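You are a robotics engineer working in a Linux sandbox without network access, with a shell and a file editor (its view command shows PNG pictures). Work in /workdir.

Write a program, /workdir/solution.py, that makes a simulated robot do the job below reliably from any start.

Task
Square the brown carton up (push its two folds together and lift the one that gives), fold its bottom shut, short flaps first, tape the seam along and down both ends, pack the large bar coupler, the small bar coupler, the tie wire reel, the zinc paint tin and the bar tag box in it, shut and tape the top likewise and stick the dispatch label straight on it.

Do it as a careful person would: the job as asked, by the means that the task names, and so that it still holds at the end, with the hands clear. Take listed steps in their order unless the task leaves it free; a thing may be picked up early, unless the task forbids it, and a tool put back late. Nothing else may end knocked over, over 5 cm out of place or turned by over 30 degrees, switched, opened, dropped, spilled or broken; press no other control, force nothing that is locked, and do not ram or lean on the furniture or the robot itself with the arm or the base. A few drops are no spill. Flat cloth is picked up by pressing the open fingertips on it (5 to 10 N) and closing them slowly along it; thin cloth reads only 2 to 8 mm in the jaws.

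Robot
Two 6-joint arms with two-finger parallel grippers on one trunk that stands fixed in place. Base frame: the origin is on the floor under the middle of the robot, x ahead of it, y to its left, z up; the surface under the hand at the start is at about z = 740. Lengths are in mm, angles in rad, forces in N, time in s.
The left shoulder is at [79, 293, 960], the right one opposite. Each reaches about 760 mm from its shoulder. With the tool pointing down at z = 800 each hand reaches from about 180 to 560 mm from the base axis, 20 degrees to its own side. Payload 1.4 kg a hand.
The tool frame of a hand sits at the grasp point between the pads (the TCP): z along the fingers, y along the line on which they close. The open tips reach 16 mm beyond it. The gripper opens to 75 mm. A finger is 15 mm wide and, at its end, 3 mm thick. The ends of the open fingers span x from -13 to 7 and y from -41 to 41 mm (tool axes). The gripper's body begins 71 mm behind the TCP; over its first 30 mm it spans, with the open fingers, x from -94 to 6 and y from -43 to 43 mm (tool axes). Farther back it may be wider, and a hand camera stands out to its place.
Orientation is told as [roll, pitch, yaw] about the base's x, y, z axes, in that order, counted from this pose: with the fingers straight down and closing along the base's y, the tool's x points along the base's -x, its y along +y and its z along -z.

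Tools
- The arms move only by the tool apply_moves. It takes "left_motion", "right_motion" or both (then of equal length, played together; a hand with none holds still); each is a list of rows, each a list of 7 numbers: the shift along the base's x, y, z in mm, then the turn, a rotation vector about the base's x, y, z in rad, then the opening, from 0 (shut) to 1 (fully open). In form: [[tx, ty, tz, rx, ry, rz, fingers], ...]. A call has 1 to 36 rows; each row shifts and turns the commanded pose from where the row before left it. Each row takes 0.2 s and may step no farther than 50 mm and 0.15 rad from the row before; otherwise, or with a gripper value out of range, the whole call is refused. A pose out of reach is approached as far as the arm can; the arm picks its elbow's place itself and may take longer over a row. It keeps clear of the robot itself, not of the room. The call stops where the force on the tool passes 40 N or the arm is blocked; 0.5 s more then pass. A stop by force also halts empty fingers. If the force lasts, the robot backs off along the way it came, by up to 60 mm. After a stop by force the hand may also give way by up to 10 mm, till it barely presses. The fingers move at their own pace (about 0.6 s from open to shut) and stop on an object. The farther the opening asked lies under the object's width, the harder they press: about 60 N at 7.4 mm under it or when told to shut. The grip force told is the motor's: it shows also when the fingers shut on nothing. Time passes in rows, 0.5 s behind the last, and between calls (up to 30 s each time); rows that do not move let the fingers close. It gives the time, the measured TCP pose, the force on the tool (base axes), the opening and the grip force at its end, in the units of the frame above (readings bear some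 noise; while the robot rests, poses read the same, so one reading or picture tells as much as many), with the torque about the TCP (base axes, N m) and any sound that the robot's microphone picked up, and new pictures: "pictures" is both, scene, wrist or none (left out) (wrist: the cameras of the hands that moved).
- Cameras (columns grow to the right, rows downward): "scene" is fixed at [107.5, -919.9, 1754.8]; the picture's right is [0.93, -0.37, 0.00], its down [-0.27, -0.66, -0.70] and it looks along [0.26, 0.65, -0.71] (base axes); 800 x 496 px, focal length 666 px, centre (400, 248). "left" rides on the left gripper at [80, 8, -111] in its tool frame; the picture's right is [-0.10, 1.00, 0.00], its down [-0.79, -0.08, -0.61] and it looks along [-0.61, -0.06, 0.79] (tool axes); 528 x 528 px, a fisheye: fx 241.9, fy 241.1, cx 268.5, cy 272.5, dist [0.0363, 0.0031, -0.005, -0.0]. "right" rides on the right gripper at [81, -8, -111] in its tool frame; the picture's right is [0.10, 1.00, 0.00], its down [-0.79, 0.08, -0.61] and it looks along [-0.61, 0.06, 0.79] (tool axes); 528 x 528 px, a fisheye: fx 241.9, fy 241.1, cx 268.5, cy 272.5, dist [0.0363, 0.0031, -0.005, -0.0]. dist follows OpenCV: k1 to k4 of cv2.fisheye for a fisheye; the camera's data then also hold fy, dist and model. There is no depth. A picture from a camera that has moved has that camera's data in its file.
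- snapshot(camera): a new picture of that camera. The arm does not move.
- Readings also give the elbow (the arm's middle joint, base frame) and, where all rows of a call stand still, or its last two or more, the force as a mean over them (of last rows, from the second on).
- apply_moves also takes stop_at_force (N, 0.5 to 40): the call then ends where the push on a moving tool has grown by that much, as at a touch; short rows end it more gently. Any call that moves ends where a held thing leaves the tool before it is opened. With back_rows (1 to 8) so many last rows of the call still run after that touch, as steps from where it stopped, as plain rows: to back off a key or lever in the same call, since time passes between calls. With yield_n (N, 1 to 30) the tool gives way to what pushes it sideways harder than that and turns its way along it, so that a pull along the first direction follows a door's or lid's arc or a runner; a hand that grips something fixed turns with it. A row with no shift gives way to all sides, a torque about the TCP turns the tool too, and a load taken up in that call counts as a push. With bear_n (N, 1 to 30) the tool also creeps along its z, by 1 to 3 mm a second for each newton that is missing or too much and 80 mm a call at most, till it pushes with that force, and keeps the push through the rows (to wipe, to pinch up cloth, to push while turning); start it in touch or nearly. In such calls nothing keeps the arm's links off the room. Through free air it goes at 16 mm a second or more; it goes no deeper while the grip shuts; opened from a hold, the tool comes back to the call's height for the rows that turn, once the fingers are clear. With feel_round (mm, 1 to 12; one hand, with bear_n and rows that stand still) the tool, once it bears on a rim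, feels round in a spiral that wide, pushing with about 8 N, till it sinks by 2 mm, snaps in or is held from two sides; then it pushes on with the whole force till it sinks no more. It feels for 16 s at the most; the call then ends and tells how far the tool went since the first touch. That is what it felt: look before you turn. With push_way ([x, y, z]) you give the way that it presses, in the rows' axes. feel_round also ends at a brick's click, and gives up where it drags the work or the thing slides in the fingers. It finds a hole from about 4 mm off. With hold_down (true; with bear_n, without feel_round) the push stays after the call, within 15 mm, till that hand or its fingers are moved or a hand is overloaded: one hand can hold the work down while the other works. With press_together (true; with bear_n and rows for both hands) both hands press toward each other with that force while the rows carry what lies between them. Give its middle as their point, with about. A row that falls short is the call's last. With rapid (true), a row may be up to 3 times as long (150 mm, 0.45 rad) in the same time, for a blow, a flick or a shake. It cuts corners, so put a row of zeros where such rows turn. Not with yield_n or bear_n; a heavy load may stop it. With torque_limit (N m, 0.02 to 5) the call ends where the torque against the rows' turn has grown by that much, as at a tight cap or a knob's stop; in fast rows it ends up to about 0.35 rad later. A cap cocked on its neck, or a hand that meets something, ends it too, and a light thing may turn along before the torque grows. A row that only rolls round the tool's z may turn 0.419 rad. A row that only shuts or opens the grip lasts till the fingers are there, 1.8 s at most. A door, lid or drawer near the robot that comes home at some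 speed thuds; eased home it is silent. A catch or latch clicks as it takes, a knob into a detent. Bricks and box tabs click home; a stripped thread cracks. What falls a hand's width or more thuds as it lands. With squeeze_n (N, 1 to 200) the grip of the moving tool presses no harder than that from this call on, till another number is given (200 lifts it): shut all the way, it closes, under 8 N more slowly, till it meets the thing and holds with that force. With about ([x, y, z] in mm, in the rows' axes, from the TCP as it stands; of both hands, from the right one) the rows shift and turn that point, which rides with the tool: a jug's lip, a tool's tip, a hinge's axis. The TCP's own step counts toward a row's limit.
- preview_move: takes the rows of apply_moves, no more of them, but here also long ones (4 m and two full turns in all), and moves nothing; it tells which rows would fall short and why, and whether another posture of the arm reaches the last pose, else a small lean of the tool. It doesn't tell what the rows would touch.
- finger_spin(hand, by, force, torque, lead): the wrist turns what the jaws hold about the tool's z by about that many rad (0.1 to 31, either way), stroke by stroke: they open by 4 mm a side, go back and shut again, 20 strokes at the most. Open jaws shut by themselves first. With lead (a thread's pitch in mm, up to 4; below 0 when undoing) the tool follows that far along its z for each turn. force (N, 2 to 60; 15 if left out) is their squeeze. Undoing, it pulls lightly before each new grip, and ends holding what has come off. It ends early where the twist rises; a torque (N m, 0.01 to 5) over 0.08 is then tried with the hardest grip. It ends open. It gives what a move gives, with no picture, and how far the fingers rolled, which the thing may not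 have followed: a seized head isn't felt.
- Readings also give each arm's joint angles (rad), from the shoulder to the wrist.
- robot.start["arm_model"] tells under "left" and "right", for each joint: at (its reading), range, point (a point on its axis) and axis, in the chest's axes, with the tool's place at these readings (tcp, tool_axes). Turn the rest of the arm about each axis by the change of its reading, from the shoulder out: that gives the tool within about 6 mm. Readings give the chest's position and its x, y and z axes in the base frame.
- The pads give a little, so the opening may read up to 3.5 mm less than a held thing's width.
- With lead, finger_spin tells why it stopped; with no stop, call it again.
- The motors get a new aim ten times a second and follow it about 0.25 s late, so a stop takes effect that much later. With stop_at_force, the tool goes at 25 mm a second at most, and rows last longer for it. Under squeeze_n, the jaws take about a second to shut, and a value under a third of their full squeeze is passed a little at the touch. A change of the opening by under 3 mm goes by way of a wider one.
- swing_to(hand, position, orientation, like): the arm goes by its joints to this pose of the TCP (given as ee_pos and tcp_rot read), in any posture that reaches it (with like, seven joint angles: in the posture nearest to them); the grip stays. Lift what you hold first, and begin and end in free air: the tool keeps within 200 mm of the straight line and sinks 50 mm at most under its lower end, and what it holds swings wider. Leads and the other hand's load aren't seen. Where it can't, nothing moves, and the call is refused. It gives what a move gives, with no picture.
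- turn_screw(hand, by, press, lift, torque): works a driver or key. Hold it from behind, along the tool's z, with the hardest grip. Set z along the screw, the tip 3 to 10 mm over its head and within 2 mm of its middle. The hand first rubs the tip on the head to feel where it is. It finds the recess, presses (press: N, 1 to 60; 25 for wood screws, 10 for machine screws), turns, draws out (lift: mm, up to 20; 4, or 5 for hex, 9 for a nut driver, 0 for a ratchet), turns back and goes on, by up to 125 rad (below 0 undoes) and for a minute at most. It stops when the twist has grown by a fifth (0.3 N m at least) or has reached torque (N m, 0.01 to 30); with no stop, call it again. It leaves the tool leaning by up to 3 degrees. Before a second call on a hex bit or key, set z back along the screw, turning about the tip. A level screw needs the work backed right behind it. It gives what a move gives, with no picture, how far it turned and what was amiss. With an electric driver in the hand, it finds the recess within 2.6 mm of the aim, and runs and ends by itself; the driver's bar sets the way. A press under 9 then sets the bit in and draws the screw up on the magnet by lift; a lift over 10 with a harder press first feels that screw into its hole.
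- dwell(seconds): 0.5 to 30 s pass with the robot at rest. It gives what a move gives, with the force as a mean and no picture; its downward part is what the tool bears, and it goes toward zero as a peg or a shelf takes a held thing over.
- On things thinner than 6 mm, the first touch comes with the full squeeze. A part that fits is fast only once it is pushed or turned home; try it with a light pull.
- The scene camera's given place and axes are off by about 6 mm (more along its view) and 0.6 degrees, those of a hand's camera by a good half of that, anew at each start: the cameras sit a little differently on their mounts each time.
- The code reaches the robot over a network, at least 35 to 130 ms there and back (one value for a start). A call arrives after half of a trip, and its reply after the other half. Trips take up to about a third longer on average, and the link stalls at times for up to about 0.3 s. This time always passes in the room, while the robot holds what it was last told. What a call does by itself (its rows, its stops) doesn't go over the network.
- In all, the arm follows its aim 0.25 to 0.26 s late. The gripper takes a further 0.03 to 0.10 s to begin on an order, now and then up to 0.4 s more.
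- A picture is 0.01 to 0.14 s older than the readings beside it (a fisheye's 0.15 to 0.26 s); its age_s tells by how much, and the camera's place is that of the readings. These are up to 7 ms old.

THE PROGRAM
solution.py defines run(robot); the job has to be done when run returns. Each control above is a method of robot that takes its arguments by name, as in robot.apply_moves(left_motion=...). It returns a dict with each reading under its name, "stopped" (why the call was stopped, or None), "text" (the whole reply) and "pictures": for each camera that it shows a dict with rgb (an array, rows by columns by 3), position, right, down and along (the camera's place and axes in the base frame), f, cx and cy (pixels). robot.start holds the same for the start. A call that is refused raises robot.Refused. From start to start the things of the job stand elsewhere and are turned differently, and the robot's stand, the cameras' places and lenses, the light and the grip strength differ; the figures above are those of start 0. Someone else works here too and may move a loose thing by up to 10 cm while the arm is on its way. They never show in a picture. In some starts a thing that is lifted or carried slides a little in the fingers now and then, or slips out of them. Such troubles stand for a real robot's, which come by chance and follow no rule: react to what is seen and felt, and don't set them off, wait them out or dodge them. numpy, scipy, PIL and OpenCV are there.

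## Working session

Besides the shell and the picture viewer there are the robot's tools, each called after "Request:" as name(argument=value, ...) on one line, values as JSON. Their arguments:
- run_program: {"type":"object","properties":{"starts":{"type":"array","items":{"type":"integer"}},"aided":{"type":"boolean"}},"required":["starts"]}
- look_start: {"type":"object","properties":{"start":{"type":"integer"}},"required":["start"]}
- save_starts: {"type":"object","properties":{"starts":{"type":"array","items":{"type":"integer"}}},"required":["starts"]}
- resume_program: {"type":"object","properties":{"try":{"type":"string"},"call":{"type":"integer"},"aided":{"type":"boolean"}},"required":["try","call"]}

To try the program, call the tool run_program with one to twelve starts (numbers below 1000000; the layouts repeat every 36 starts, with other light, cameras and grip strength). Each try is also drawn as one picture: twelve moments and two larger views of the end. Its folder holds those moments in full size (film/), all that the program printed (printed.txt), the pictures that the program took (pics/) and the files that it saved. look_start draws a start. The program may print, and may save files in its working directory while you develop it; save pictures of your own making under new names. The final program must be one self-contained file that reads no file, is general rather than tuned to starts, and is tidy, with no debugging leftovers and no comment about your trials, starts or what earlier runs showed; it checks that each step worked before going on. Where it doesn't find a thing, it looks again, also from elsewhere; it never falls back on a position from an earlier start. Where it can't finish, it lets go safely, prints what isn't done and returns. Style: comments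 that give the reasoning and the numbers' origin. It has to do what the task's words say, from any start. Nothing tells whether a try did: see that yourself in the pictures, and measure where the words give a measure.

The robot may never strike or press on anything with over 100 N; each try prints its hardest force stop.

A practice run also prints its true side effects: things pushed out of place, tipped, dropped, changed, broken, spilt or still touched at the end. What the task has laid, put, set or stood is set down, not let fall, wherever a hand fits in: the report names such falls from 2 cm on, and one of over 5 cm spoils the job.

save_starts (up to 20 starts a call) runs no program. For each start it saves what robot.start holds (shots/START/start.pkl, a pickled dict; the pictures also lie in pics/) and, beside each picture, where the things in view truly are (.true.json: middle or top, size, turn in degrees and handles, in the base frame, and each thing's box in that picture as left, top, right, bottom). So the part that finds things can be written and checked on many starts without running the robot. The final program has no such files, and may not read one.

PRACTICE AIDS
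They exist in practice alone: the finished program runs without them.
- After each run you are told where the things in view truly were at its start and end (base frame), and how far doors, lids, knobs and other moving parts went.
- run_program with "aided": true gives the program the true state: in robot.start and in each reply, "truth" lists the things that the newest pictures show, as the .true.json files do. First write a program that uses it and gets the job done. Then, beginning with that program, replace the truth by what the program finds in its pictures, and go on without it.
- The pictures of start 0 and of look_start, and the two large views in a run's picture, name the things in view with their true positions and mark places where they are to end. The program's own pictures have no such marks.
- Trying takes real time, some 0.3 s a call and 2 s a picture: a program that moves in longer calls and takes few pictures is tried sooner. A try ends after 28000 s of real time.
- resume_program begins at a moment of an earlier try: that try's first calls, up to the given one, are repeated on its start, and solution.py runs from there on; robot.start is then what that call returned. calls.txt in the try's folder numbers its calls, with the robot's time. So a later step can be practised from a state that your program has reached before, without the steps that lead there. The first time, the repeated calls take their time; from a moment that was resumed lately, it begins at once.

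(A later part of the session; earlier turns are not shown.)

```bash
cd /workdir; cat src/50_vision.py src/55_calibrate.py
```

```text
# ---------------------------------------------------------------------------------------------
# Seeing
# ---------------------------------------------------------------------------------------------

# Warmth and greenness (see tint) of each material, and how far they stray. A camera's colour
# cast shifts all tints alike; it is measured on the card and taken off.
TINTS = {"card": ((0.48, 0.06), (0.2, 0.1)), "bench": ((-0.085, 0.03), (0.075, 0.06)),
         "yellow": ((1.35, 0.52), (0.6, 0.3)), "brass": ((0.72, 0.25), (0.38, 0.15)),
         "blue": ((-0.7, -0.02), (0.5, 0.15)), "green": ((-0.25, 0.45), (0.3, 0.36)),
         "steel": ((0.06, 0.005), (0.135, 0.09)), "red": ((0.95, -0.38), (0.6, 0.28)),
         "tape": ((1.0, 0.13), (0.45, 0.15)), "grey": ((-0.07, 0.01), (0.24, 0.1)),
         "brown": ((0.68, 0.07), (0.48, 0.14))}  # card in any shade, bare or taped


def tint(rgb):
    """Warmth (red over blue), greenness and brightness as logarithms, so that exposure and
    shading change the last alone."""
    red, green, blue = np.moveaxis(np.log(rgb + 8.0), -1, 0)
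    return np.stack([red - blue, green - (red + blue) / 2, (red + green + blue) / 3], -1)


def likeness(colours, material):
    """From 0 to 1, how much the colours look like the material. Brightness is counted from the
    bench's, and matters for black and white alone."""
    if material == "black":
        return likeness(colours, "grey") * np.clip(-4 * colours[..., 2] - 1.6, 0, 1)
    if material == "white":
        return likeness(colours, "steel") * np.clip(5 * colours[..., 2], 0, 1)
    centre, spread = TINTS[material]
    return np.clip(2 - 2 * norm((colours[..., :2] - centre) / spread), 0, 1)


def ray_hits(prism, origin, directions):
    """How far along each ray the prism begins; infinite for those that miss it."""
    sides = unit(np.roll(prism.outline, -1, 0) - prism.outline)[:, ::-1] * vec(1, -1)
    normals = np.vstack([np.c_[sides, np.zeros(len(sides))], UP, -UP])
    reach = np.r_[(sides * prism.outline).sum(1), prism.half, prism.half]
    slope = directions @ prism.frame.axes @ normals.T + 1e-12
    crossing = (reach - normals @ prism.frame.local(origin)) / slope
    enter = np.where(slope < 0, crossing, 0).max(-1)
    return np.where(enter < np.where(slope > 0, crossing, np.inf).min(-1), enter, np.inf)


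class View:
    """A picture, and how the arms stood when it was taken."""

    def __init__(self, rig, camera, picture):
        self.camera, self.lens = camera, picture
        self.rgb = np.ascontiguousarray(picture["rgb"])
        self.given = Frame(vec(*picture["position"]), Rotation.from_matrix(
            np.column_stack([picture[axis] for axis in ("right", "down", "along")])).as_matrix())
        self.stance = {arm.name: (arm.read[None], arm.effort[None], arm.gap) for arm in rig.arms}
        colours = tint(cv2.resize(self.rgb, None, fx=0.25, fy=0.25, interpolation=cv2.INTER_AREA))
        card = colours[(likeness(colours, "card") > 0.2) & (colours[..., 2] > 4.3)]
        if len(card) > rig.casts.get(camera, (200,))[0]:  # the more card in view, the surer
            rig.casts[camera] = len(card), np.median(card[:, :2], 0) - TINTS["card"][0]
        self.cast = vec(*rig.casts.get(camera, (0, (0, 0)))[1], 0)
        bench = colours[(likeness(colours - self.cast, "bench") > 0.9) & (colours[..., 2] > 4.3)]
        self.cast[2] = np.median(bench[:, 2]) if len(bench) > 200 else 4.9
        self.frame = self.robot_balls = None
        self.place(rig)

    def place(self, rig):
        """Work out where the camera and the arms truly were, by the present calibration."""
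        self.frame = self.given.child(rig.scene_faults[:3], rotation(rig.scene_faults[3:]))
        balls = []
        for arm in rig.arms:
            read, effort, gap = self.stance[arm.name]
            balls += [group[0] for group in arm.balls(arm.true_joints(read, effort), gap)]
            if arm.name == self.camera:
                self.frame = hand_cameras(arm, [self], arm.faults)[0]
        balls = np.vstack(balls)
        self.robot_balls = balls[norm(balls[:, :3] - self.frame.origin) > 60]

    def project(self, points):
        local, lens = self.frame.local(points), self.lens
        if lens.get("model") == "fisheye":
            off = norm(local[..., :2]) + 1e-9
            angle = np.minimum(np.arctan2(off, local[..., 2]), 1.6)
            scale = angle * np.polyval([*lens["dist"][::-1], 1], angle ** 2) / off
        else:
            scale = 1 / np.maximum(local[..., 2], 1)
        return (local[..., :2] * scale[..., None] * vec(lens["f"], lens.get("fy", lens["f"]))
                + vec(lens["cx"], lens["cy"]))

    def colours(self, pixels):
        pixels = pixels.astype(np.float32)
        rgb = cv2.remap(self.rgb, pixels[..., 0], pixels[..., 1], cv2.INTER_LINEAR,
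                        borderMode=cv2.BORDER_REPLICATE)
        return tint(rgb.astype(np.float32)) - self.cast.astype(np.float32)

    def covers(self, pixels):
        inside = ((pixels > 3) & (pixels < np.array(self.rgb.shape[1::-1]) - 4)).all(-1)
        if self.lens.get("model") == "fisheye":  # it is black outside a circle
            inside &= norm(pixels - vec(self.lens["cx"], self.lens["cy"])) < 262
        return inside

    def sees(self, points, others=()):
        """Which points lie in the picture and behind neither the robot nor the `others`."""
        rays = points - self.frame.origin
        depth, rays = norm(rays), unit(rays)
        seen = self.covers(self.project(points))
        centres = self.robot_balls[:, :3] - self.frame.origin
        along = rays @ centres.T
        seen &= ~((norm(centres) ** 2 - along ** 2 < (1.1 * self.robot_balls[:, 3] + 3) ** 2)
                  & (along > 0) & (along < depth[..., None])).any(-1)
        for prism in (*others, *TRUNK):
            seen &= ray_hits(prism, self.frame.origin, rays) > depth
        return seen

    def outline(self, prisms, others, spacing):
        """Points on the outline that the prisms together show: the prism of each, its place on
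        that prism, its pixel and the outward direction in the picture."""
        owners, spots, points, outward = [], [], [], []
        for index, prism in enumerate(prisms):
            eye, ring = prism.frame.local(self.frame.origin), prism.outline
            step, to_eye = np.roll(ring, -1, 0) - ring, eye[:2] - ring
            facing = step[:, 1] * to_eye[:, 0] > step[:, 0] * to_eye[:, 1]
            top, foot = (np.c_[ring, np.full(len(ring), z)] for z in (prism.half, -prism.half))
            rim = np.r_[facing != np.roll(facing, 1), facing != (eye[2] > prism.half),
                        facing != (eye[2] < -prism.half)]
            starts = np.vstack([foot, top, foot])[rim]
            edges = np.vstack([top, np.roll(top, -1, 0), np.roll(foot, -1, 0)])[rim] - starts
            counts = np.round(norm(edges) / spacing).astype(int)
            shares = np.concatenate([(np.arange(n) + 0.5) / max(n, 1) for n in [0, *counts]])
            edges = np.repeat(edges, counts, 0)
            local = np.repeat(starts, counts, 0) + shares[:, None] * edges
            normal = unit(np.cross(edges, local - eye))
            normal *= np.sign((normal * local).sum(1))[:, None]
            owners.append(np.full(len(local), index))
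            spots.append(local)
            points.append(prism.frame.world(local))
            outward.append(normal @ prism.frame.axes.T)
        owners, spots, points, outward = map(np.concatenate, (owners, spots, points, outward))
        keep = self.sees(points, others)
        pixel_size = norm(points - self.frame.origin)[:, None] / self.lens["f"]
        for prism, pixels in itertools.product(prisms, (0.7, 3.0)):
            keep[keep] = np.isinf(ray_hits(
                prism, self.frame.origin,
                (points + pixels * pixel_size * outward - self.frame.origin)[keep]))
        pixels = self.project(points[keep])
        return (owners[keep], spots[keep], pixels,
                unit(self.project((points + outward)[keep]) - pixels))


def card_edges(colours):
    """How much each profile (a row of colours, half a pixel apart) steps from card to other."""
    warmth = np.clip(colours[..., 0], -0.15, 0.6)
    inside = np.roll(gaussian_filter1d(warmth, 2, axis=1), 5, 1) > 0.28
    return -gaussian_filter1d(warmth, 2, axis=1, order=1) * inside / 0.018


def any_edges(colours):
    """The same for a step of any kind. Steps of tint count more, as shadows make none."""
    return norm(gaussian_filter1d(colours, 1.6, axis=1, order=1) * vec(2, 3, 1)) / 0.025


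def robust_step(residuals, x, spread, scale):
    """One Gauss-Newton step with Cauchy weights and a prior of `spread` around zero.
    It returns the new x and the information that the residuals alone hold."""
    base = residuals(x)
    slopes = np.stack([(residuals(x + d) - base) / d.sum() for d in np.diag(spread * 1e-3)], -1)
    step, information = np.zeros(len(x)), np.zeros((len(x), len(x)))
    for _ in range(4):
        weights = 1 / (1 + ((base + slopes @ step) / scale) ** 2)
        information = slopes.T @ (weights[:, None] * slopes)
        step = -np.linalg.solve(information + np.diag(spread ** -2.0),
                                slopes.T @ (weights * base) + x / spread ** 2)
    return x + step, information


@dataclass(frozen=True)
class Fit:
    x: np.ndarray
    information: np.ndarray
    support: float  # the share of the outline that lies on an edge in the pictures
    count: int  # of so many points in all


def fit(views, model, spread, reach, edges=card_edges, others=(), spacing=9.0):
    """Vary x so that the outline of the prisms model(x) lies on edges in the views. The edges are
    looked for within `reach` mm at first, then ever more narrowly."""
    spread = np.array(spread, float)
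    x, information, hits = np.zeros(len(spread)), np.zeros((len(spread),) * 2), np.zeros(0)
    for width in np.geomspace(reach, 2.5, 3 + int(2 * math.log2(reach / 2.5))):
        prisms, matches, hits = model(x), [], []
        for view in views:
            owners, spots, pixels, normals = view.outline(prisms, others, spacing)
            if not len(owners):
                continue
            span = max(2.0, width * view.lens["f"] / norm(prisms[0].frame.local(view.frame.origin)))
            offsets = np.arange(-math.ceil(span) - 4, math.ceil(span) + 4.1, 0.5)
            strength = edges(view.colours(pixels[:, None] + offsets[:, None] * normals[:, None]))
            peak = (strength > np.roll(strength, 1, 1)) & (strength >= np.roll(strength, -1, 1))
            merit = np.minimum(strength, 3) * peak * (1 - 0.5 * (offsets / span) ** 2)
            pick = (merit * (np.abs(offsets) <= span)).argmax(1)
            before, at, after = (strength[np.arange(len(pick)), pick + i] for i in (-1, 0, 1))
            found = (at > 1) & (pick > 0)
            offset = offsets[pick] + 0.25 * (after - before) / (2 * at - before - after + 1e-6)
            matches.append((view, owners[found], spots[found], normals[found] * 2 / span,
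                            (pixels + offset[:, None] * normals)[found]))
            hits.append(found & (np.abs(offset) < span))
        hits = np.concatenate(hits + [[]])
        if hits.sum() < 6:
            break

        def residuals(trial):
            frames = [prism.frame for prism in model(trial)]
            origins, axes = np.array([f.origin for f in frames]), np.array([f.axes for f in frames])
            return np.concatenate([
                ((v.project(origins[own] + (axes[own] @ on[..., None])[..., 0]) - edge) * n).sum(1)
                for v, own, on, n, edge in matches])
        x, information = robust_step(residuals, x, spread, 0.6)
    return Fit(x, information, hits.sum() / max(len(hits), 20), len(hits))


def hand_cameras(arm, views, faults):
    """Where a hand's camera truly was for these views, if the arm has these faults."""
    read, effort = (np.vstack([view.stance[arm.name][i] for view in views]) for i in (0, 1))
    told, skew = Posture(arm.side, read), rotation(faults[15:18])
    return [tool.child((view.given.origin - tcp) @ axes + faults[12:15],
                       skew @ axes.T @ view.given.axes)
            for view, tcp, axes, tool in zip(views, told.tcp, told.axes,
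                                             arm.tools(arm.true_joints(read, effort, faults), faults))]


def look(rig, *cameras):
    return [View(rig, camera, rig.robot.snapshot(camera=camera)["pictures"][camera])
            for camera in cameras]


def nearest(views, point, count):
    """The views that show the place best."""
    return sorted(views, key=lambda view: (not view.sees(point[None])[0],
                                           norm(view.frame.origin - point) / view.lens["f"]))[:count]


class Plan:
    """A grid over the bench, onto which views are laid as if seen from above."""

    def __init__(self, views, low, high, cell, others=()):
        self.views, self.cell, self.others = views, cell, others
        self.xy = np.stack(np.meshgrid(*(np.arange(a, b, cell) for a, b in zip(low, high)),
                                       indexing="ij"), -1)

    def evidence(self, height, *materials):
        """For each cell, the share of the views that show one of the materials at this height.
        Near and steep views count most."""
        points = np.dstack([self.xy, np.full(self.xy.shape[:2], height)])
        coarse, total, weights = points[1::3, 1::3], 0, 1e-6
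        for view in nearest(self.views, coarse.mean((0, 1)), 12):
            rays = view.frame.origin - coarse
            weight = view.sees(coarse, self.others) * np.clip(
                view.lens["f"] * rays[..., 2] / norm(rays) ** 2, 0, 0.6) ** 2
            weight = cv2.resize(weight, self.xy.shape[1::-1], interpolation=cv2.INTER_NEAREST)
            colours = cv2.blur(view.colours(view.project(points)), (2, 2), anchor=(0, 0))
            colours = cv2.blur(colours, (2, 2), anchor=(1, 1))
            total = total + weight * np.max([likeness(colours, m) for m in materials], 0)
            weights = weights + weight
        return total / weights

    def match(self, patches, yaws, allowed=True, foot=BENCH):
        """Where a pattern fits best. Each patch is a prism, placed about the origin, and the
        materials that are to show within it but not on a rim around it.
        It returns the score (1 at best), x, y and yaw."""
        layers = []
        for prism, *materials in patches:
            rim = min(30, 0.5 * prism.extent[:2].min())
            reach = (norm(prism.frame.origin[:2]) + norm(prism.extent[:2]) + rim) // self.cell + 1
            offsets = np.stack(np.mgrid[-reach:reach + 1, -reach:reach + 1], -1) * self.cell
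            height = prism.frame.origin[2]
            layers.append((prism, rim, np.dstack([offsets, np.full(offsets.shape[:2], height)]),
                           self.evidence(foot + height, *materials).astype(np.float32)))
        best = (-np.inf, 0, 0, 0)
        for yaw in yaws:
            scores = 0
            for prism, rim, offsets, evidence in layers:
                beyond = prism.distance(offsets @ rz(yaw))
                within = np.clip(0.5 - beyond / self.cell, 0, 1)
                around = (1 - within) * (beyond < rim)
                scores = scores + allowed / len(layers) * cv2.filter2D(
                    evidence, -1, within / within.sum() - around / around.sum(),
                    borderType=cv2.BORDER_CONSTANT)
            cell = np.unravel_index(scores.argmax(), scores.shape)
            best = max(best, (float(scores[cell]), *self.xy[cell], yaw))
        return best


def patch(height, length, width=None, at=(0, 0)):
    """A level rectangle, or without a width a disc, at this height above a thing's foot."""
    frame = Frame(vec(*at[:2], height), np.eye(3))
    return block("", frame, (length, width, 99)) if width else rod("", frame, length, 99)
# ---------------------------------------------------------------------------------------------
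# Calibrating on the flat carton
# ---------------------------------------------------------------------------------------------

SCENE_SPREAD = vec(6, 6, 10, 0.01, 0.01, 0.01)  # the task gives 6 mm and 0.6 degrees
VIEW_SCATTER = vec(0.7, 0.7, 0.7, 0.003, 0.003, 0.003)  # play in the joints, blur of the edges
WORKPLACE = ((0, -900), (950, 550))  # all that the arms can reach, and a little more


@dataclass(frozen=True)
class Sighting:
    """The carton's frame in the frame of one view's camera, and weights for its errors."""
    view: View
    frame: Frame
    weights: np.ndarray


def spot_flat_carton(views):
    """The flat carton, to a centimetre or so: a card-coloured rectangle of its size."""
    outline = patch(10, 2 * (LONG_RIM + FLAP), LENGTH + WIDTH)
    score, x, y, yaw = Plan(views, *WORKPLACE, 6).match([(outline, "card")], range(-90, 90, 3))
    return Carton(x, y, yaw) if score > 0.45 else None


def sight(rig, view, reach):
    """Fit the carton to one view in all six degrees of freedom."""
    frame, prisms = rig.carton.frame, rig.carton.prisms()

    def moved(x):
        new = frame.child(x[:3], rotation(x[3:]))
        return [replace(prism, frame=new.child(frame.local(prism.frame.origin),
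                                               frame.axes.T @ prism.frame.axes))
                for prism in prisms]
    result = fit([view], moved, [reach] * 3 + [reach / 600] * 3, reach)
    if result.support < 0.6 or result.count < 40:
        return None
    found = frame.child(result.x[:3], rotation(result.x[3:]))
    # Neighbouring points of an edge err alike, so six of them count as one.
    loose = np.diag([1e-4] * 3 + [1.0] * 3)
    scatter = np.linalg.inv(result.information + loose) * 1.5 + np.diag(VIEW_SCATTER ** 2)
    return Sighting(view, Frame(view.frame.local(found.origin), view.frame.axes.T @ found.axes),
                    np.linalg.cholesky(np.linalg.inv(scatter)).T)


def adjust(rig, sightings):
    """Find the faults of arms and cameras with which all sightings put the carton in one place.
    It returns the sightings that then fit within three times their expected scatter."""
    if not sightings:
        return []
    carton, n = rig.carton, len(FAULT_SPREAD)
    groups = [[s for s in sightings if s.view.camera == camera]
              for camera in ("left", "right", "scene")]

    def placed(x):
        return replace(carton, x=carton.x + x[-3], y=carton.y + x[-2], yaw=carton.yaw + x[-1])

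    def residuals(x):
        cameras = []
        for i, arm in enumerate(rig.arms):
            if groups[i]:
                cameras += hand_cameras(arm, [s.view for s in groups[i]],
                                        USUAL_FAULTS + x[i * n:i * n + n])
        cameras += [s.view.given.child(x[-9:-6], rotation(x[-6:-3])) for s in groups[2]]
        frame, ordered = placed(x).frame, sum(groups, [])
        found = [camera.child(s.frame.origin, s.frame.axes) for camera, s in zip(cameras, ordered)]
        errors = np.c_[frame.local(np.array([f.origin for f in found])),
                       turn_between(frame.axes, np.array([f.axes for f in found])) @ frame.axes]
        return np.concatenate([s.weights @ error for s, error in zip(ordered, errors)])

    x = np.r_[rig.left.faults - USUAL_FAULTS, rig.right.faults - USUAL_FAULTS,
              rig.scene_faults, ZERO]
    for scale in (8, 2.5):
        x, _ = robust_step(residuals, x, np.r_[FAULT_SPREAD, FAULT_SPREAD, SCENE_SPREAD,
                                               50, 50, 10], scale)
    rig.left.faults, rig.right.faults = USUAL_FAULTS + x[:n], USUAL_FAULTS + x[n:2 * n]
    rig.scene_faults = x[-9:-3]
    misfit = np.sqrt((residuals(x).reshape(-1, 6) ** 2).mean(1))
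    rig.note(placed(x))
    return list(itertools.compress(sum(groups, []), misfit < 3))


def vantages(rig, arm, target, berth, aside=0):
    """Random aims, with their joint angles, from which the hand's camera sees the target. Given
    `aside`, they lie so far to the arm's own side of it, which keeps the two arms apart."""
    draw, aims = rig.random.uniform, []
    for _ in range(1500):
        axes = pointing(-arm.side * draw(-50, 100), draw(15, 90), draw(-150, 150))
        near = target + vec(draw(-100, 100), arm.side * draw(aside - 110, 170), draw(0, 100))
        aim = Aim(near - draw(110, 300) * axes[:, 2], axes, arm.aim.gap if arm.load else 0)
        # The fingers hide what lies far to their side of the camera's view.
        sight_line = unit(aim.tool.local(target) - HAND_BODY[-1, :3])
        if (abs(sight_line[1]) < 0.5 and -0.3 < sight_line[0] < 0.15
                and (not aside or arm.side * (aim.point - target)[1] > aside)):
            aims.append(aim)
    q, spare = arm.solve(aims)
    good = np.flatnonzero(spare > 0.2)
    good = good[rig.gauge(arm, beside=not aside)(q[good], 0) > berth] if len(good) else good
    if not len(good):
        raise Setback(f"the {arm.name} camera cannot get a view")
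    return [aims[i] for i in good], q[good]


def tour(rig, arm, count, berth):
    """Views of the carton with joint angles as unlike as can be: only then can the offsets of the
    six joints be told apart."""
    aims, q = vantages(rig, arm, rig.carton.frame.origin, berth, aside=110)
    here, weights = arm.true_joints()[0], vec(2, 2, 1.5, 1, 1.2, 0.5)
    chosen, ordered = [], []
    for _ in range(count):
        chosen.append(norm((q[:, None] - np.vstack([here, *q[chosen]])) * weights).min(1).argmax())
    while chosen:  # always on to the nearest one
        chosen.sort(key=lambda i: -np.abs(q[i] - here).max())
        here = q[chosen[-1]]
        ordered.append(aims[chosen.pop()])
    return ordered


def calibrate(rig, views):
    """Calibrate on the flat carton. It adds to `views` those that it takes."""
    # Until the things are found, keep above the tallest of them everywhere, and away from the
    # instruction board, which stands a hand's width behind the carton.
    rig.fixtures = [block("things", Frame(BENCH * UP, np.eye(3)), (3e3, 3e3, 2 * SIZES[FEEDER][2]))]
    rig.things = {}
    carton = spot_flat_carton(views)
    if carton is None:
        rig.travel({arm: vantages(rig, arm, vec(400, 0, BENCH), 80, 110)[0][0] for arm in rig.arms})
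        raise Setback("no flat carton is to be seen")
    rig.fixtures.append(block("board", rig.note(carton).ground.child((370, 0, 150)), (240, 520, 320)))
    sightings = []
    for count, berth, reach in ((4, 50, 45), (6, 20, 20)):  # the second round can go nearer
        new = []
        for aims in zip(*[tour(rig, arm, count, berth) for arm in rig.arms]):
            rig.travel(dict(zip(rig.arms, aims)), berth)
            new += look(rig, "left", "right")
        new += look(rig, "scene")
        views += new
        sightings += filter(None, (sight(rig, view, reach) for view in new))
        good = [sighting.view for sighting in adjust(rig, sightings)]
        for arm in rig.arms:  # this fails, too, if someone has moved the carton meanwhile
            fits = [view in good for view in new if view.camera == arm.name]
            if np.mean(fits) < 0.6 or not any(view in good for view in new[-3:-1]):
                raise Setback("the views of the carton do not agree")
    for view in views:
        view.place(rig)
```

```bash
cd /workdir; cat src/57_survey.py src/60_square.py src/62_turn.py
```

```text
# ---------------------------------------------------------------------------------------------
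# Finding the things
# ---------------------------------------------------------------------------------------------

# What each thing looks like from above. A cut at half height lies within the thing's outline
# from wherever it is seen.
PATTERNS = {
    TAGS: [(patch(15, 75, 45), "yellow")],
    SMALL: [(patch(13, 50, 30), "brass")],
    LARGE: [(patch(16, 60, 37), "steel")],
    TIN: [(patch(40, 52), "steel"), (patch(20, 52), "steel", "green"), (patch(5, 52), "green")],
    REEL: [(patch(30, 56), "blue"), (patch(30, 56), "blue", "white")],
    FEEDER: [(patch(37, 118, 120), "black", "white"), (patch(10, 118, 120), "black"),
             (patch(75, 114, 76, (LABEL_LEAD, 0)), "white")],
    GUN: [(patch(29, 128, 24), "red"), (patch(29, 108, at=TAPE_ROLL), "tape", "red")],
}


def find_bench(rig, views):
    """The bench top is the rectangle around the bench-coloured patch that holds the carton."""
    plan = Plan(views, (0, -1100), (1200, 800), 8)
    bare = (plan.evidence(BENCH, "bench") - plan.evidence(BENCH, "black") > 0.4).astype(np.uint8)
    _, labels = cv2.connectedComponents(cv2.morphologyEx(bare, cv2.MORPH_OPEN, np.ones((3, 3))))
    around = labels[norm(plan.xy - rig.carton.frame.origin[:2]) < 350]
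    counts = np.bincount(around[around > 0], minlength=labels.max() + 1)
    if counts.max() < 300:
        raise Setback("the bench is not to be seen")
    cells = plan.xy[counts[labels] > 0.2 * counts.max()]
    (x, y), size, yaw = cv2.minAreaRect(cells.astype(np.float32))
    if size[0] > size[1]:
        size, yaw = size[::-1], yaw + 90
    return block("bench", Frame(vec(x, y, BENCH), rz(wrap(yaw, 180))), (*size, 999))


def find_board(rig, views):
    """The instruction board, 420 by 300 mm, stands behind the carton and leans back."""
    carton = rig.carton
    middle = carton.frame(0, 60, -300)[:2]
    plan = Plan(views, middle - 450, middle + 450, 6, carton.prisms())
    score, x, y, yaw = plan.match([(patch(3, 60, 420), "steel")],
                                  carton.yaw + np.arange(-45, 46, 3), norm(plan.xy - middle) < 200)
    foot = Frame(vec(x, y, BENCH), rz(yaw)).child((-30, 0, 0), ry(20))
    return [block("board", foot.child((30, 0, 150)), (60, 440, 320))] if score > 0.15 else []


def search(rig, views, name, middle, reach, foot=BENCH):
    """The thing, if the views show it at the height `foot` within `reach` of `middle`."""
    others = [prism for thing in rig.things.values() if thing.name != name
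              for prism in thing.prisms()]
    corners, middle = rig.bench.frame.world(BOX_CORNERS * rig.bench.extent)[:, :2], middle[:2]
    span = reach + max(norm(p.frame.origin[:2]) + norm(p.extent[:2]) for p, *_ in PATTERNS[name])
    plan = Plan(views, np.maximum(corners.min(0), middle - span) - 30,
                np.minimum(corners.max(0), middle + span) + 30, 3 if name in GOODS else 5,
                [prism for prism in others if prism.distance(vec(*middle, BENCH)) < span + 150])
    points = np.dstack([plan.xy, np.full(plan.xy.shape[:2], BENCH + 10)])
    overhang = 20 if name == GUN else -15  # the gun's handle may stand out over the bench's edge
    allowed = (rig.bench.distance(points) < overhang) & (norm(plan.xy - middle) < reach)
    for board in rig.fixtures:  # its pictures are not the things
        allowed &= (np.abs(board.frame.local(points)[..., :2] - (200, 0)) > (240, 230)).any(-1)
    yaws = {REEL: [0], TIN: [0], GUN: range(0, 360, 4), FEEDER: range(0, 360, 5)}
    score, x, y, yaw = plan.match(PATTERNS[name], yaws.get(name, range(0, 180, 6)), allowed, foot)
    if name in GOODS and name in rig.things:  # of the yaws that look alike, keep to the known one
        known = rig.things[name].yaw
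        yaw = known + (name not in ROUND) * wrap(yaw - known, 180)

    def placed(change):
        return Thing(name, x + change[0], y + change[1], wrap(yaw + (name not in ROUND) * change[2]), foot)
    result = fit(nearest(views, vec(x, y, BENCH), 5), lambda change: placed(change).prisms(),
                 (5, 5, 6), *((10, card_edges) if name == GUN else (6, any_edges)), others, 6.0)
    print(f"  search {name} {score:.2f} {result.support:.2f} {result.count}", result.x)  # DEV
    return placed(result.x) if score > 0.25 and result.support > 0.55 else None


def look_afresh(rig, target, facing=UP):
    """Views of a place from somewhere else, by the hand on whose side of the carton it lies."""
    arm = rig.left if target[1] > rig.carton.y - 50 else rig.right
    aims, _ = vantages(rig, arm, target, 60)  # things may not be where they should: keep well off
    rays = unit(np.array([aim.tool(*HAND_BODY[-1, :3]) for aim in aims]) - target)
    hidden = np.any([ray_hits(prism, target + 30 * facing, rays) < 300
                     for prism in rig.carton.prisms()], 0)
    merits = rays @ facing - hidden + 0.3 * rig.random.random(len(aims))
    rig.travel({arm: aims[merits.argmax()]}, 55)
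    return look(rig, arm.name, "scene")


def locate(rig, name, views, middle=None, reach=140):
    """Find a thing where it was last seen or, as someone may move it by 100 mm, around there."""
    middle = rig.things[name].frame.origin if middle is None else middle
    for more in (0, 0, 100, 300, 600):
        thing = search(rig, views, name, middle, reach + more,
                       rig.things[name].foot if name in rig.things else BENCH)
        if thing:
            return rig.note(thing)
        views = look_afresh(rig, middle)
    raise Setback(f"the {name} is not to be seen")


class Shadowgraph:
    """Where a view shows card, on a screen that stands in the carton and faces the camera."""
    CELL, HALF = 7, 50

    def __init__(self, view, middle, others):
        ray = middle - view.frame.origin
        right = unit(np.cross(ray, UP))
        self.frame = Frame(view.frame.origin, np.c_[right, np.cross(unit(ray), right), unit(ray)])
        self.depth = norm(ray)
        rows, columns = np.mgrid[-self.HALF:self.HALF + 1, -self.HALF:self.HALF + 1] * self.CELL
        points = self.frame.world(np.dstack([columns, rows, np.full(rows.shape, self.depth)]))
        colours = view.colours(view.project(points))
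        self.seen = view.sees(points, others)
        self.card = self.seen & (likeness(colours, "brown") > 0.3)

    def shadow(self, plates):
        local = self.frame.local(plates)
        cells = local[..., :2] / np.maximum(local[..., 2:], 20) * self.depth / self.CELL + self.HALF
        canvas = np.zeros(self.seen.shape, np.uint8)
        for outline in np.round(cells * 8).astype(np.int32):
            cv2.fillConvexPoly(canvas, outline, 1, shift=3)
        return self.seen & (canvas > 0)


def match_carton(rig, views, guess, hinges=(0,) * 5):
    """The carton like `guess` that the views show, and how well they show it (1 at best).
    `hinges` says by how much its corner and its upper flaps may differ from the guess."""
    others = [prism for name, thing in rig.things.items() if name in (GUN, FEEDER)
              for prism in thing.prisms()]
    screens = [Shadowgraph(view, guess.frame.origin, others) for view in views]
    plate = np.array([(0, 1, 1), (0, -1, 1), (0, -1, -1), (0, 1, -1)])

    def shadows(carton):
        plates = np.array([prism.frame.world(plate * prism.extent) for prism in carton.prisms()])
        return [(screen.shadow(plates), screen.card) for screen in screens]

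    def merit(change):
        return sum(2 * (shadow & card).sum() - shadow.sum()
                   for shadow, card in shadows(guess.changed(change))) - 8 * norm(change / spread) ** 2

    # Keep the best of many random changes and draw new ones around them, ever nearer.
    spread = vec(45, 45, 15, *hinges) + 1e-3
    best = [(merit(0 * spread), 0 * spread)]
    for width in np.geomspace(1, 0.08, 10):
        tries = [best[i % len(best)][1] + rig.random.normal(0, width * spread) for i in range(32)]
        best = sorted(best + [(merit(x), x) for x in tries], key=lambda pair: -pair[0])[:4]
    rough = guess.changed(best[0][1])
    result = fit(views, lambda x: rough.changed(x).prisms(), spread / 5, 10, others=others)
    carton = rough.changed(result.x)
    both = either = 0
    for shadow, card in shadows(carton):
        near = cv2.dilate(shadow.astype(np.uint8), np.ones((13, 13))) > 0
        both, either = both + (shadow & card).sum(), either + (shadow | card & near).sum()
    print(f"  match {both / max(either, 200):.2f} {result.support:.2f} {result.count}", vec(carton.x, carton.y, carton.yaw, carton.corner, *carton.upper), result.x[:4])  # DEV
    return carton, min(both / max(either, 200), result.support)


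def locate_carton(rig, views, hinges=(0,) * 5, *guesses):
    """Fit the carton to the views: as it is known, or as the best of the guesses."""
    for _ in range(4):
        carton, quality = max((match_carton(rig, views, guess, hinges)
                               for guess in guesses or [rig.carton]), key=lambda pair: pair[1])
        if quality > 0.7:
            return rig.note(carton)
        if quality > 0.45:
            rig.note(carton)
        views = look_afresh(rig, rig.carton.frame.origin)
    raise Setback("the carton does not look as it should")


def survey(rig):
    """Calibrate, then find the bench and all that is on it."""
    views = look(rig, "scene", "left", "right")
    calibrate(rig, views)
    rig.bench, rig.fixtures = find_bench(rig, views), find_board(rig, views)
    # The plainest things come first, so that their places are ruled out for the others.
    for name in (GUN, FEEDER, TAGS, REEL, TIN, SMALL, LARGE):
        side = vec(0, -380 if name == GUN else 420, 0)
        locate(rig, name, views, rig.carton.ground.origin + side, 300)
# ---------------------------------------------------------------------------------------------
# Squaring the carton up
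# ---------------------------------------------------------------------------------------------

def line_up(rig, relook, way, choices, arms, cost=None, **rules):
    """Bring the hands to the beginning of the best way(arm, *choice) and look from there. It
    returns each arm's choice, once the thing that relook(views) finds has stayed in its place."""
    for _ in range(4):
        chosen = {arm: rig.best(arm, partial(way, arm), choices(arm) if callable(choices) else choices,
                                cost, **rules) for arm in arms}
        rig.travel({arm: way(arm, *chosen[arm])[0] for arm in arms})
        relook(look(rig, *[arm.name for arm in arms]))
        starts = {arm: way(arm, *chosen[arm])[0] for arm in arms}
        if all(norm(aim.point - arm.aim.point) < 12 and norm(turn_between(aim.axes, arm.aim.axes)) < 0.15
               for arm, aim in starts.items()):
            return chosen
    raise Setback("the thing does not stay in its place")


def park(rig, *arms):
    goals = {arm: PARKED[arm.name] for arm in arms if norm(arm.aim.point - PARKED[arm.name].point) > 1}
    if goals:
        rig.travel(goals)


def at_fold(carton, arm, along, pitch, corner=None, raised=0.0, push=0.0):
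    """The shut fingertips in the groove of the left or the right fold of the lying carton.

    Between the two folds lies a crease that stays on the bench. The right fold rises about it
    as the corner opens; the left one can be `raised` about it."""
    corner = carton.corner if corner is None else corner
    crease = carton.ground.child((along, WIDTH / 2 * cos(carton.corner) - LENGTH / 2, 0))
    left = crease(0, LENGTH * cos(raised) - 1, LENGTH * sin(raised))
    right = crease(0, 3 - WIDTH * cos(corner), CARD + WIDTH * sin(corner))
    # Leaning by 33 degrees, the fingers meet the card with the very edge of their tips.
    lean = -33 - 0.6 * raised if arm.side > 0 else 33 + 0.1 * corner
    return Aim(left if arm.side > 0 else right, crease.axes @ rx(lean) @ ry(-pitch) @ DOWNWARD,
               force=arm.side * push * unit(right - left))


FOLD_CHOICES = list(itertools.product((-24, -12, 0, 12, 24), (0, 5, 10, 15, 20, 28)))
AT_CARTON = {"ignore": ("carton",), "touch": ("bench",), "beside": False}


def squaring_way(carton, arm, along, pitch):
    """The poses of squaring in outline, to judge the room by."""
    hold = partial(at_fold, carton, arm, along, pitch)
    beside = hold().shifted(carton.ground.axes @ vec(0, 11 * arm.side, 0))
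    return [beside.shifted(55 * UP), beside, hold(push=15), hold(45, push=6), hold(90, 0, 5),
            hold(90, 50, 2), hold(78).shifted(carton.ground.axes @ vec(0, 60 * arm.side, 30))][:7 - (arm.side > 0)]


def squaring_room(rig, carton, arm, ignore=()):
    ways = [squaring_way(carton, arm, along, pitch) for along, pitch in FOLD_CHOICES
            if pitch in (10, 20)]
    return rig.rate(arm, ways, **{**AT_CARTON, "ignore": ("carton", *ignore)}).max()


def room_around(rig, carton, ignore=()):
    """How far the carton keeps from the other things."""
    points = np.vstack([prism.hull() for prism in carton.prisms()])
    return min(shape.distance(points).min() for shape in rig.obstacles(("carton", *ignore)))


def slide_flat(rig):
    """If the hands cannot get at both folds, take the flat carton by its side edges and slide it
    to the nearest place where they can. It returns whether that was needed."""
    def workable(carton, room):
        return all(squaring_room(rig, carton, arm, GOODS) > room for arm in rig.arms[::-1])

    def on_the_way(change, share):
        return rig.carton.changed(share * np.r_[change, [0] * 5])

    if workable(rig.carton, 8):
        return False
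    changes = sorted(itertools.product(range(-120, 181, 20), range(-60, 181, 15), range(-40, 56, 5)),
                     key=lambda change: norm(change * vec(1, 1, 2)))
    tight = min(room_around(rig, rig.carton), 12) - 4
    change = next((change for change in changes
                   if abs(on_the_way(change, 1).yaw) < 25
                   and rig.bench.distance(on_the_way(change, 1).ground.origin) < -110
                   and all(room_around(rig, on_the_way(change, s)) > tight for s in (1, 0.6, 0.3))
                   and workable(on_the_way(change, 1), 14)), None)
    if change is None:
        raise Setback("there is no place where both hands reach the folds")
    goal = on_the_way(change, 1)

    def hold(carton, arm, along, pitch, roll, out=0):
        return Aim(carton.ground(along, arm.side * ((LENGTH + WIDTH) / 2 + 2 + out), 4),
                   carton.ground.axes @ rx(-15 * arm.side) @ ry(-pitch) @ DOWNWARD
                   @ rz(-arm.side * roll))

    def way(arm, *choice):
        beside = hold(rig.carton, arm, *choice, 10)
        return [beside.shifted(60 * UP), beside, hold(goal, arm, *choice, 8)]

    chosen = line_up(rig, partial(locate_carton, rig), way,
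                     list(itertools.product(range(-120, 121, 20), (0, 15, 30, 45), (0, 45, 90))),
                     rig.arms, lambda along, pitch, roll: abs(along) / 12 + (pitch + roll) / 20,
                     **AT_CARTON)
    rig.move({arm: way(arm, *chosen[arm])[:2] for arm in rig.arms})
    ways = {arm: [] for arm in rig.arms}
    change = goal.x - rig.carton.x, goal.y - rig.carton.y, goal.yaw - rig.carton.yaw
    # 4 N hold it well, and are less than half of what would make it buckle.
    for share, push in ((0, 0), (0, 4), (0.5, 4), (1, 4), (1, 0)):
        aims = {arm: hold(on_the_way(change, share), arm, *chosen[arm]) for arm in rig.arms}
        for arm, aim in aims.items():
            ways[arm].append(aim.but(force=push * unit(aims[rig.other(arm)].point - aim.point)))
    rig.move(ways, 45)
    rig.note(goal)
    rig.move({arm: way(arm, *chosen[arm])[1::-1] for arm in rig.arms})
    locate_carton(rig, look(rig, "left", "right"))
    return True


def unfold(rig, hold, height):
    """Push the folds of the flat carton together and lift the right one until it gives.
    The folds are 7 mm thick, so the tips take their heights from a touch of the bench."""
    left, right = rig.arms
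    outward = {arm: rig.carton.ground.axes[:, 1] * arm.side for arm in rig.arms}

    def level(arm, out, z, force=ZERO):
        return hold[arm]().but(point=vec(*(hold[arm]().point + out * outward[arm])[:2], z),
                               force=force)

    rig.move({arm: [level(arm, 11, BENCH + 55), level(arm, 11, BENCH + 8)] for arm in rig.arms})
    rig.move({arm: [level(arm, 11, BENCH + 2), level(arm, 11, BENCH + 2, -3 * UP)]
              for arm in rig.arms}, 25)
    floor = {arm: arm.tool(*TIP)[2] for arm in rig.arms}
    z = floor[right] + height
    for out in (11, 8, 5):
        rig.move({left: [level(left, out - 2, floor[left], -UP)], right: [level(right, out, z)]}, 25)
        z += floor[right] + height - right.tool(*TIP)[2]
    for push, lift in ((3, 0), (6, 0), (6, 25), (9, 25), (12, 25), (15, 25), (18, 25), (21, 25)):
        rig.move({left: [level(left, 0, floor[left], -push * outward[left] - 3 * UP)] * 4,
                  right: [level(right, 0, z + lift,
                                -push * outward[right] + (lift > 0) * (0.5 - 0.075 * push) * UP)]},
                 25)
        if -right.lag @ outward[right] - left.lag @ outward[left] > 25:
            raise Setback("a fingertip slipped off its fold")
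        if right.tool(*TIP)[2] > floor[right] + height + 16:
            return 11
    raise Setback("the fold does not give")


def square_up(rig):
    """Open the flat carton, and bend its corners past square so that they stay near it."""
    for _ in range(3):
        if rig.carton.corner > 8 or not slide_flat(rig):
            break
    loose = (0 if rig.carton.corner < 8 else 10, 0, 0, 0, 0)
    chosen = line_up(rig, lambda views: locate_carton(rig, views, loose),
                     lambda arm, *choice: squaring_way(rig.carton, arm, *choice), FOLD_CHOICES,
                     rig.arms, lambda along, pitch: abs(along) / 6 + abs(pitch - 8) / 1.5,
                     **AT_CARTON)
    carton = rig.carton
    hold = {arm: partial(at_fold, carton, arm, *chosen[arm]) for arm in rig.arms}
    corner = unfold(rig, hold, 7.5)
    corners = np.linspace(corner, 90, 12)[1:]
    rig.move({arm: [hold[arm](c, 0, np.interp(c, (11, 35, 60, 90), (11, 6, 4, 2.5))) for c in corners]
              for arm in rig.arms}, 45)
    # Let go now, the corners would spring back to 27 degrees; bent to their end at 135 they rest
    # near 80. Raising the left fold does that without the carton leaning over the things.
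    angles = [*np.linspace(0, 47, 11), *np.linspace(42, 1, 8)]
    inward = -carton.ground.axes[:, 1]
    rig.move({rig.right: [hold[rig.right](90).but(force=-7.5 * UP)],
              rig.left: [hold[rig.left](90, a).but(force=(2.2 - a / 50) * inward
                                                   + (0 < i < 11) * (1.5 - a / 100) * UP)
                         for i, a in enumerate(angles)]}, 75)
    fold = hold[rig.right](78)
    rig.move({rig.left: [hold[rig.left]().shifted(35 * UP - 12 * inward)],
              rig.right: [fold, fold.shifted(25 * UP + 20 * inward),
                          fold.shifted(35 * UP + 60 * inward)]}, 45)
    middle = carton.ground(0, WIDTH / 2 * (cos(carton.corner) - cos(79)), 0)
    rig.note(replace(carton, x=middle[0], y=middle[1], corner=79))
    locate_carton(rig, look(rig, "scene", "left", "right"), (15, 0, 0, 0, 0))
    if rig.carton.corner < 68:
        raise Setback(f"the corners sprang back to {rig.carton.corner:.0f} degrees")
# ---------------------------------------------------------------------------------------------
# Carrying and turning the carton
# ---------------------------------------------------------------------------------------------

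HANG = 60.0  # so far above its centre of gravity the carton hangs, between two fingertips


def tipped(carton):
    """The carton after a quarter turn away from the robot."""
    if carton.lying:
        return replace(carton, lying=False)
    return replace(carton, lying=True, corner=180 - carton.corner,
                   upper=carton.lower, lower=carton.upper)


def pivot(carton, arm, offset):
    """The point of an end wall that lies by `offset` from the centre of gravity. Shutting the
    flaps at one mouth moves that centre by 14 mm toward the other."""
    wall = carton.wall(arm.name)
    shift = 14 * (min(carton.lower) > 45) - 14 * (min(carton.upper) > 45)
    # A little toward the sharp corners, the tips press the carton square instead of flat.
    aside = 0.45 * (90 - carton.corner)
    return wall.world(vec(CARD / 2 + 2, aside, shift) + (offset @ wall.axes) * (0, 1, 1))


def carrying_way(carton, goal, arm, first, second, dip, roll):
    """Take the carton by its ends, lift it and set it down as `goal`. Taken on the side that is to
    come up, it swings round by its own weight. `first` and `second` are the fingers' headings."""
    outward = [arm.side * each.ground.axes[:, 1] for each in (carton, goal)]
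    tips = carton.lying != goal.lying
    start = pivot(carton, arm, HANG * (-carton.ground.axes[:, 0] if tips else UP))
    take = Aim(start, pointing(carton.yaw - arm.side * first, dip, roll))
    put = Aim(pivot(goal, arm, HANG * UP), pointing(goal.yaw - arm.side * second, dip, roll))
    high = BENCH + math.hypot(tips * (start[2] - BENCH), put.point[2] - BENCH) + 15
    return [take.shifted(30 * outward[0]), take, take.shifted((15 + 15 * tips) * UP),
            put.shifted((high - put.point[2]) * UP), put, put.shifted(30 * outward[1])]


def carrying_choices(carton, goal, arm):
    """Those with which nothing but a corner of the tips touches the wall."""
    def clear(each, heading, dip, roll):
        axes, normal = pointing(each.yaw - arm.side * heading, dip, roll), each.wall(arm.name).axes[:, 0]
        return headroom(axes, normal) > 6 and -normal @ axes[:, 2] < cos(12)
    headings = range(30, 111, 10)
    return [(first, second, dip, roll) for dip in (5, 15, 25, 35) for roll in range(-180, 180, 30)
            for second in headings if clear(goal, second, dip, roll)
            for first in headings if abs(first - second) < 35 and clear(carton, first, dip, roll)]


def carry(rig, place, tip):
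    """Bring the carton to a place (x, y, yaw), with or without a quarter turn."""
    def there(carton):
        return replace(carton, x=place[0], y=place[1], yaw=place[2])

    def goal():
        return replace(there(tipped(rig.carton) if tip else rig.carton), corner=90)

    def way(arm, *choice):
        return carrying_way(rig.carton, goal(), arm, *choice)

    chosen = line_up(rig, partial(locate_carton, rig), way,
                     lambda arm: carrying_choices(rig.carton, goal(), arm), rig.arms,
                     lambda first, second, dip, roll: (abs(first - 75) + abs(second - 75) + dip) / 8,
                     ignore=("carton",), beside=False)
    print("  carry", chosen.values())  # DEV
    ways = {arm: way(arm, *chosen[arm]) for arm in rig.arms}
    rig.move({arm: ways[arm][:1] for arm in rig.arms})
    rig.settle(*rig.arms, within=3)
    # The carton weighs 1.1 N, and a tip slides on card at about half of what it presses with.
    held = {arm: [aim.but(force=5 * unit(facing.point - aim.point) + 0.55 * UP)
                  for aim, facing in zip(ways[arm], ways[rig.other(arm)])] for arm in rig.arms}
    rig.move({arm: [ways[arm][1], held[arm][1]] for arm in rig.arms}, 35)
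    rig.move({arm: held[arm][2:4] for arm in rig.arms}, 50)
    peek("scene")  # DEV
    rig.move({arm: [held[arm][4], *ways[arm][4:]] for arm in rig.arms}, 30)
    guesses = there(rig.carton), rig.note(goal())
    locate_carton(rig, look(rig, "scene", "left", "right"), (8, 0, 0, 0, 0), *guesses)
    peek("scene")  # DEV


def work_place(rig):
    return 430, -155, 5


def stand_up(rig):
    carry(rig, work_place(rig), True)
    if rig.carton.lying:
        raise Setback("the carton fell back")


def turn_over(rig):
    """Two quarter turns bring the taped bottom down."""
    for _ in range(2):
        if rig.carton.lying or min(rig.carton.upper) > 45:
            carry(rig, (465, -140, 5) if rig.carton.lying else (440, -150, 5), True)
    if rig.carton.lying or min(rig.carton.lower) < 45:
        raise Setback("the carton fell back")
```

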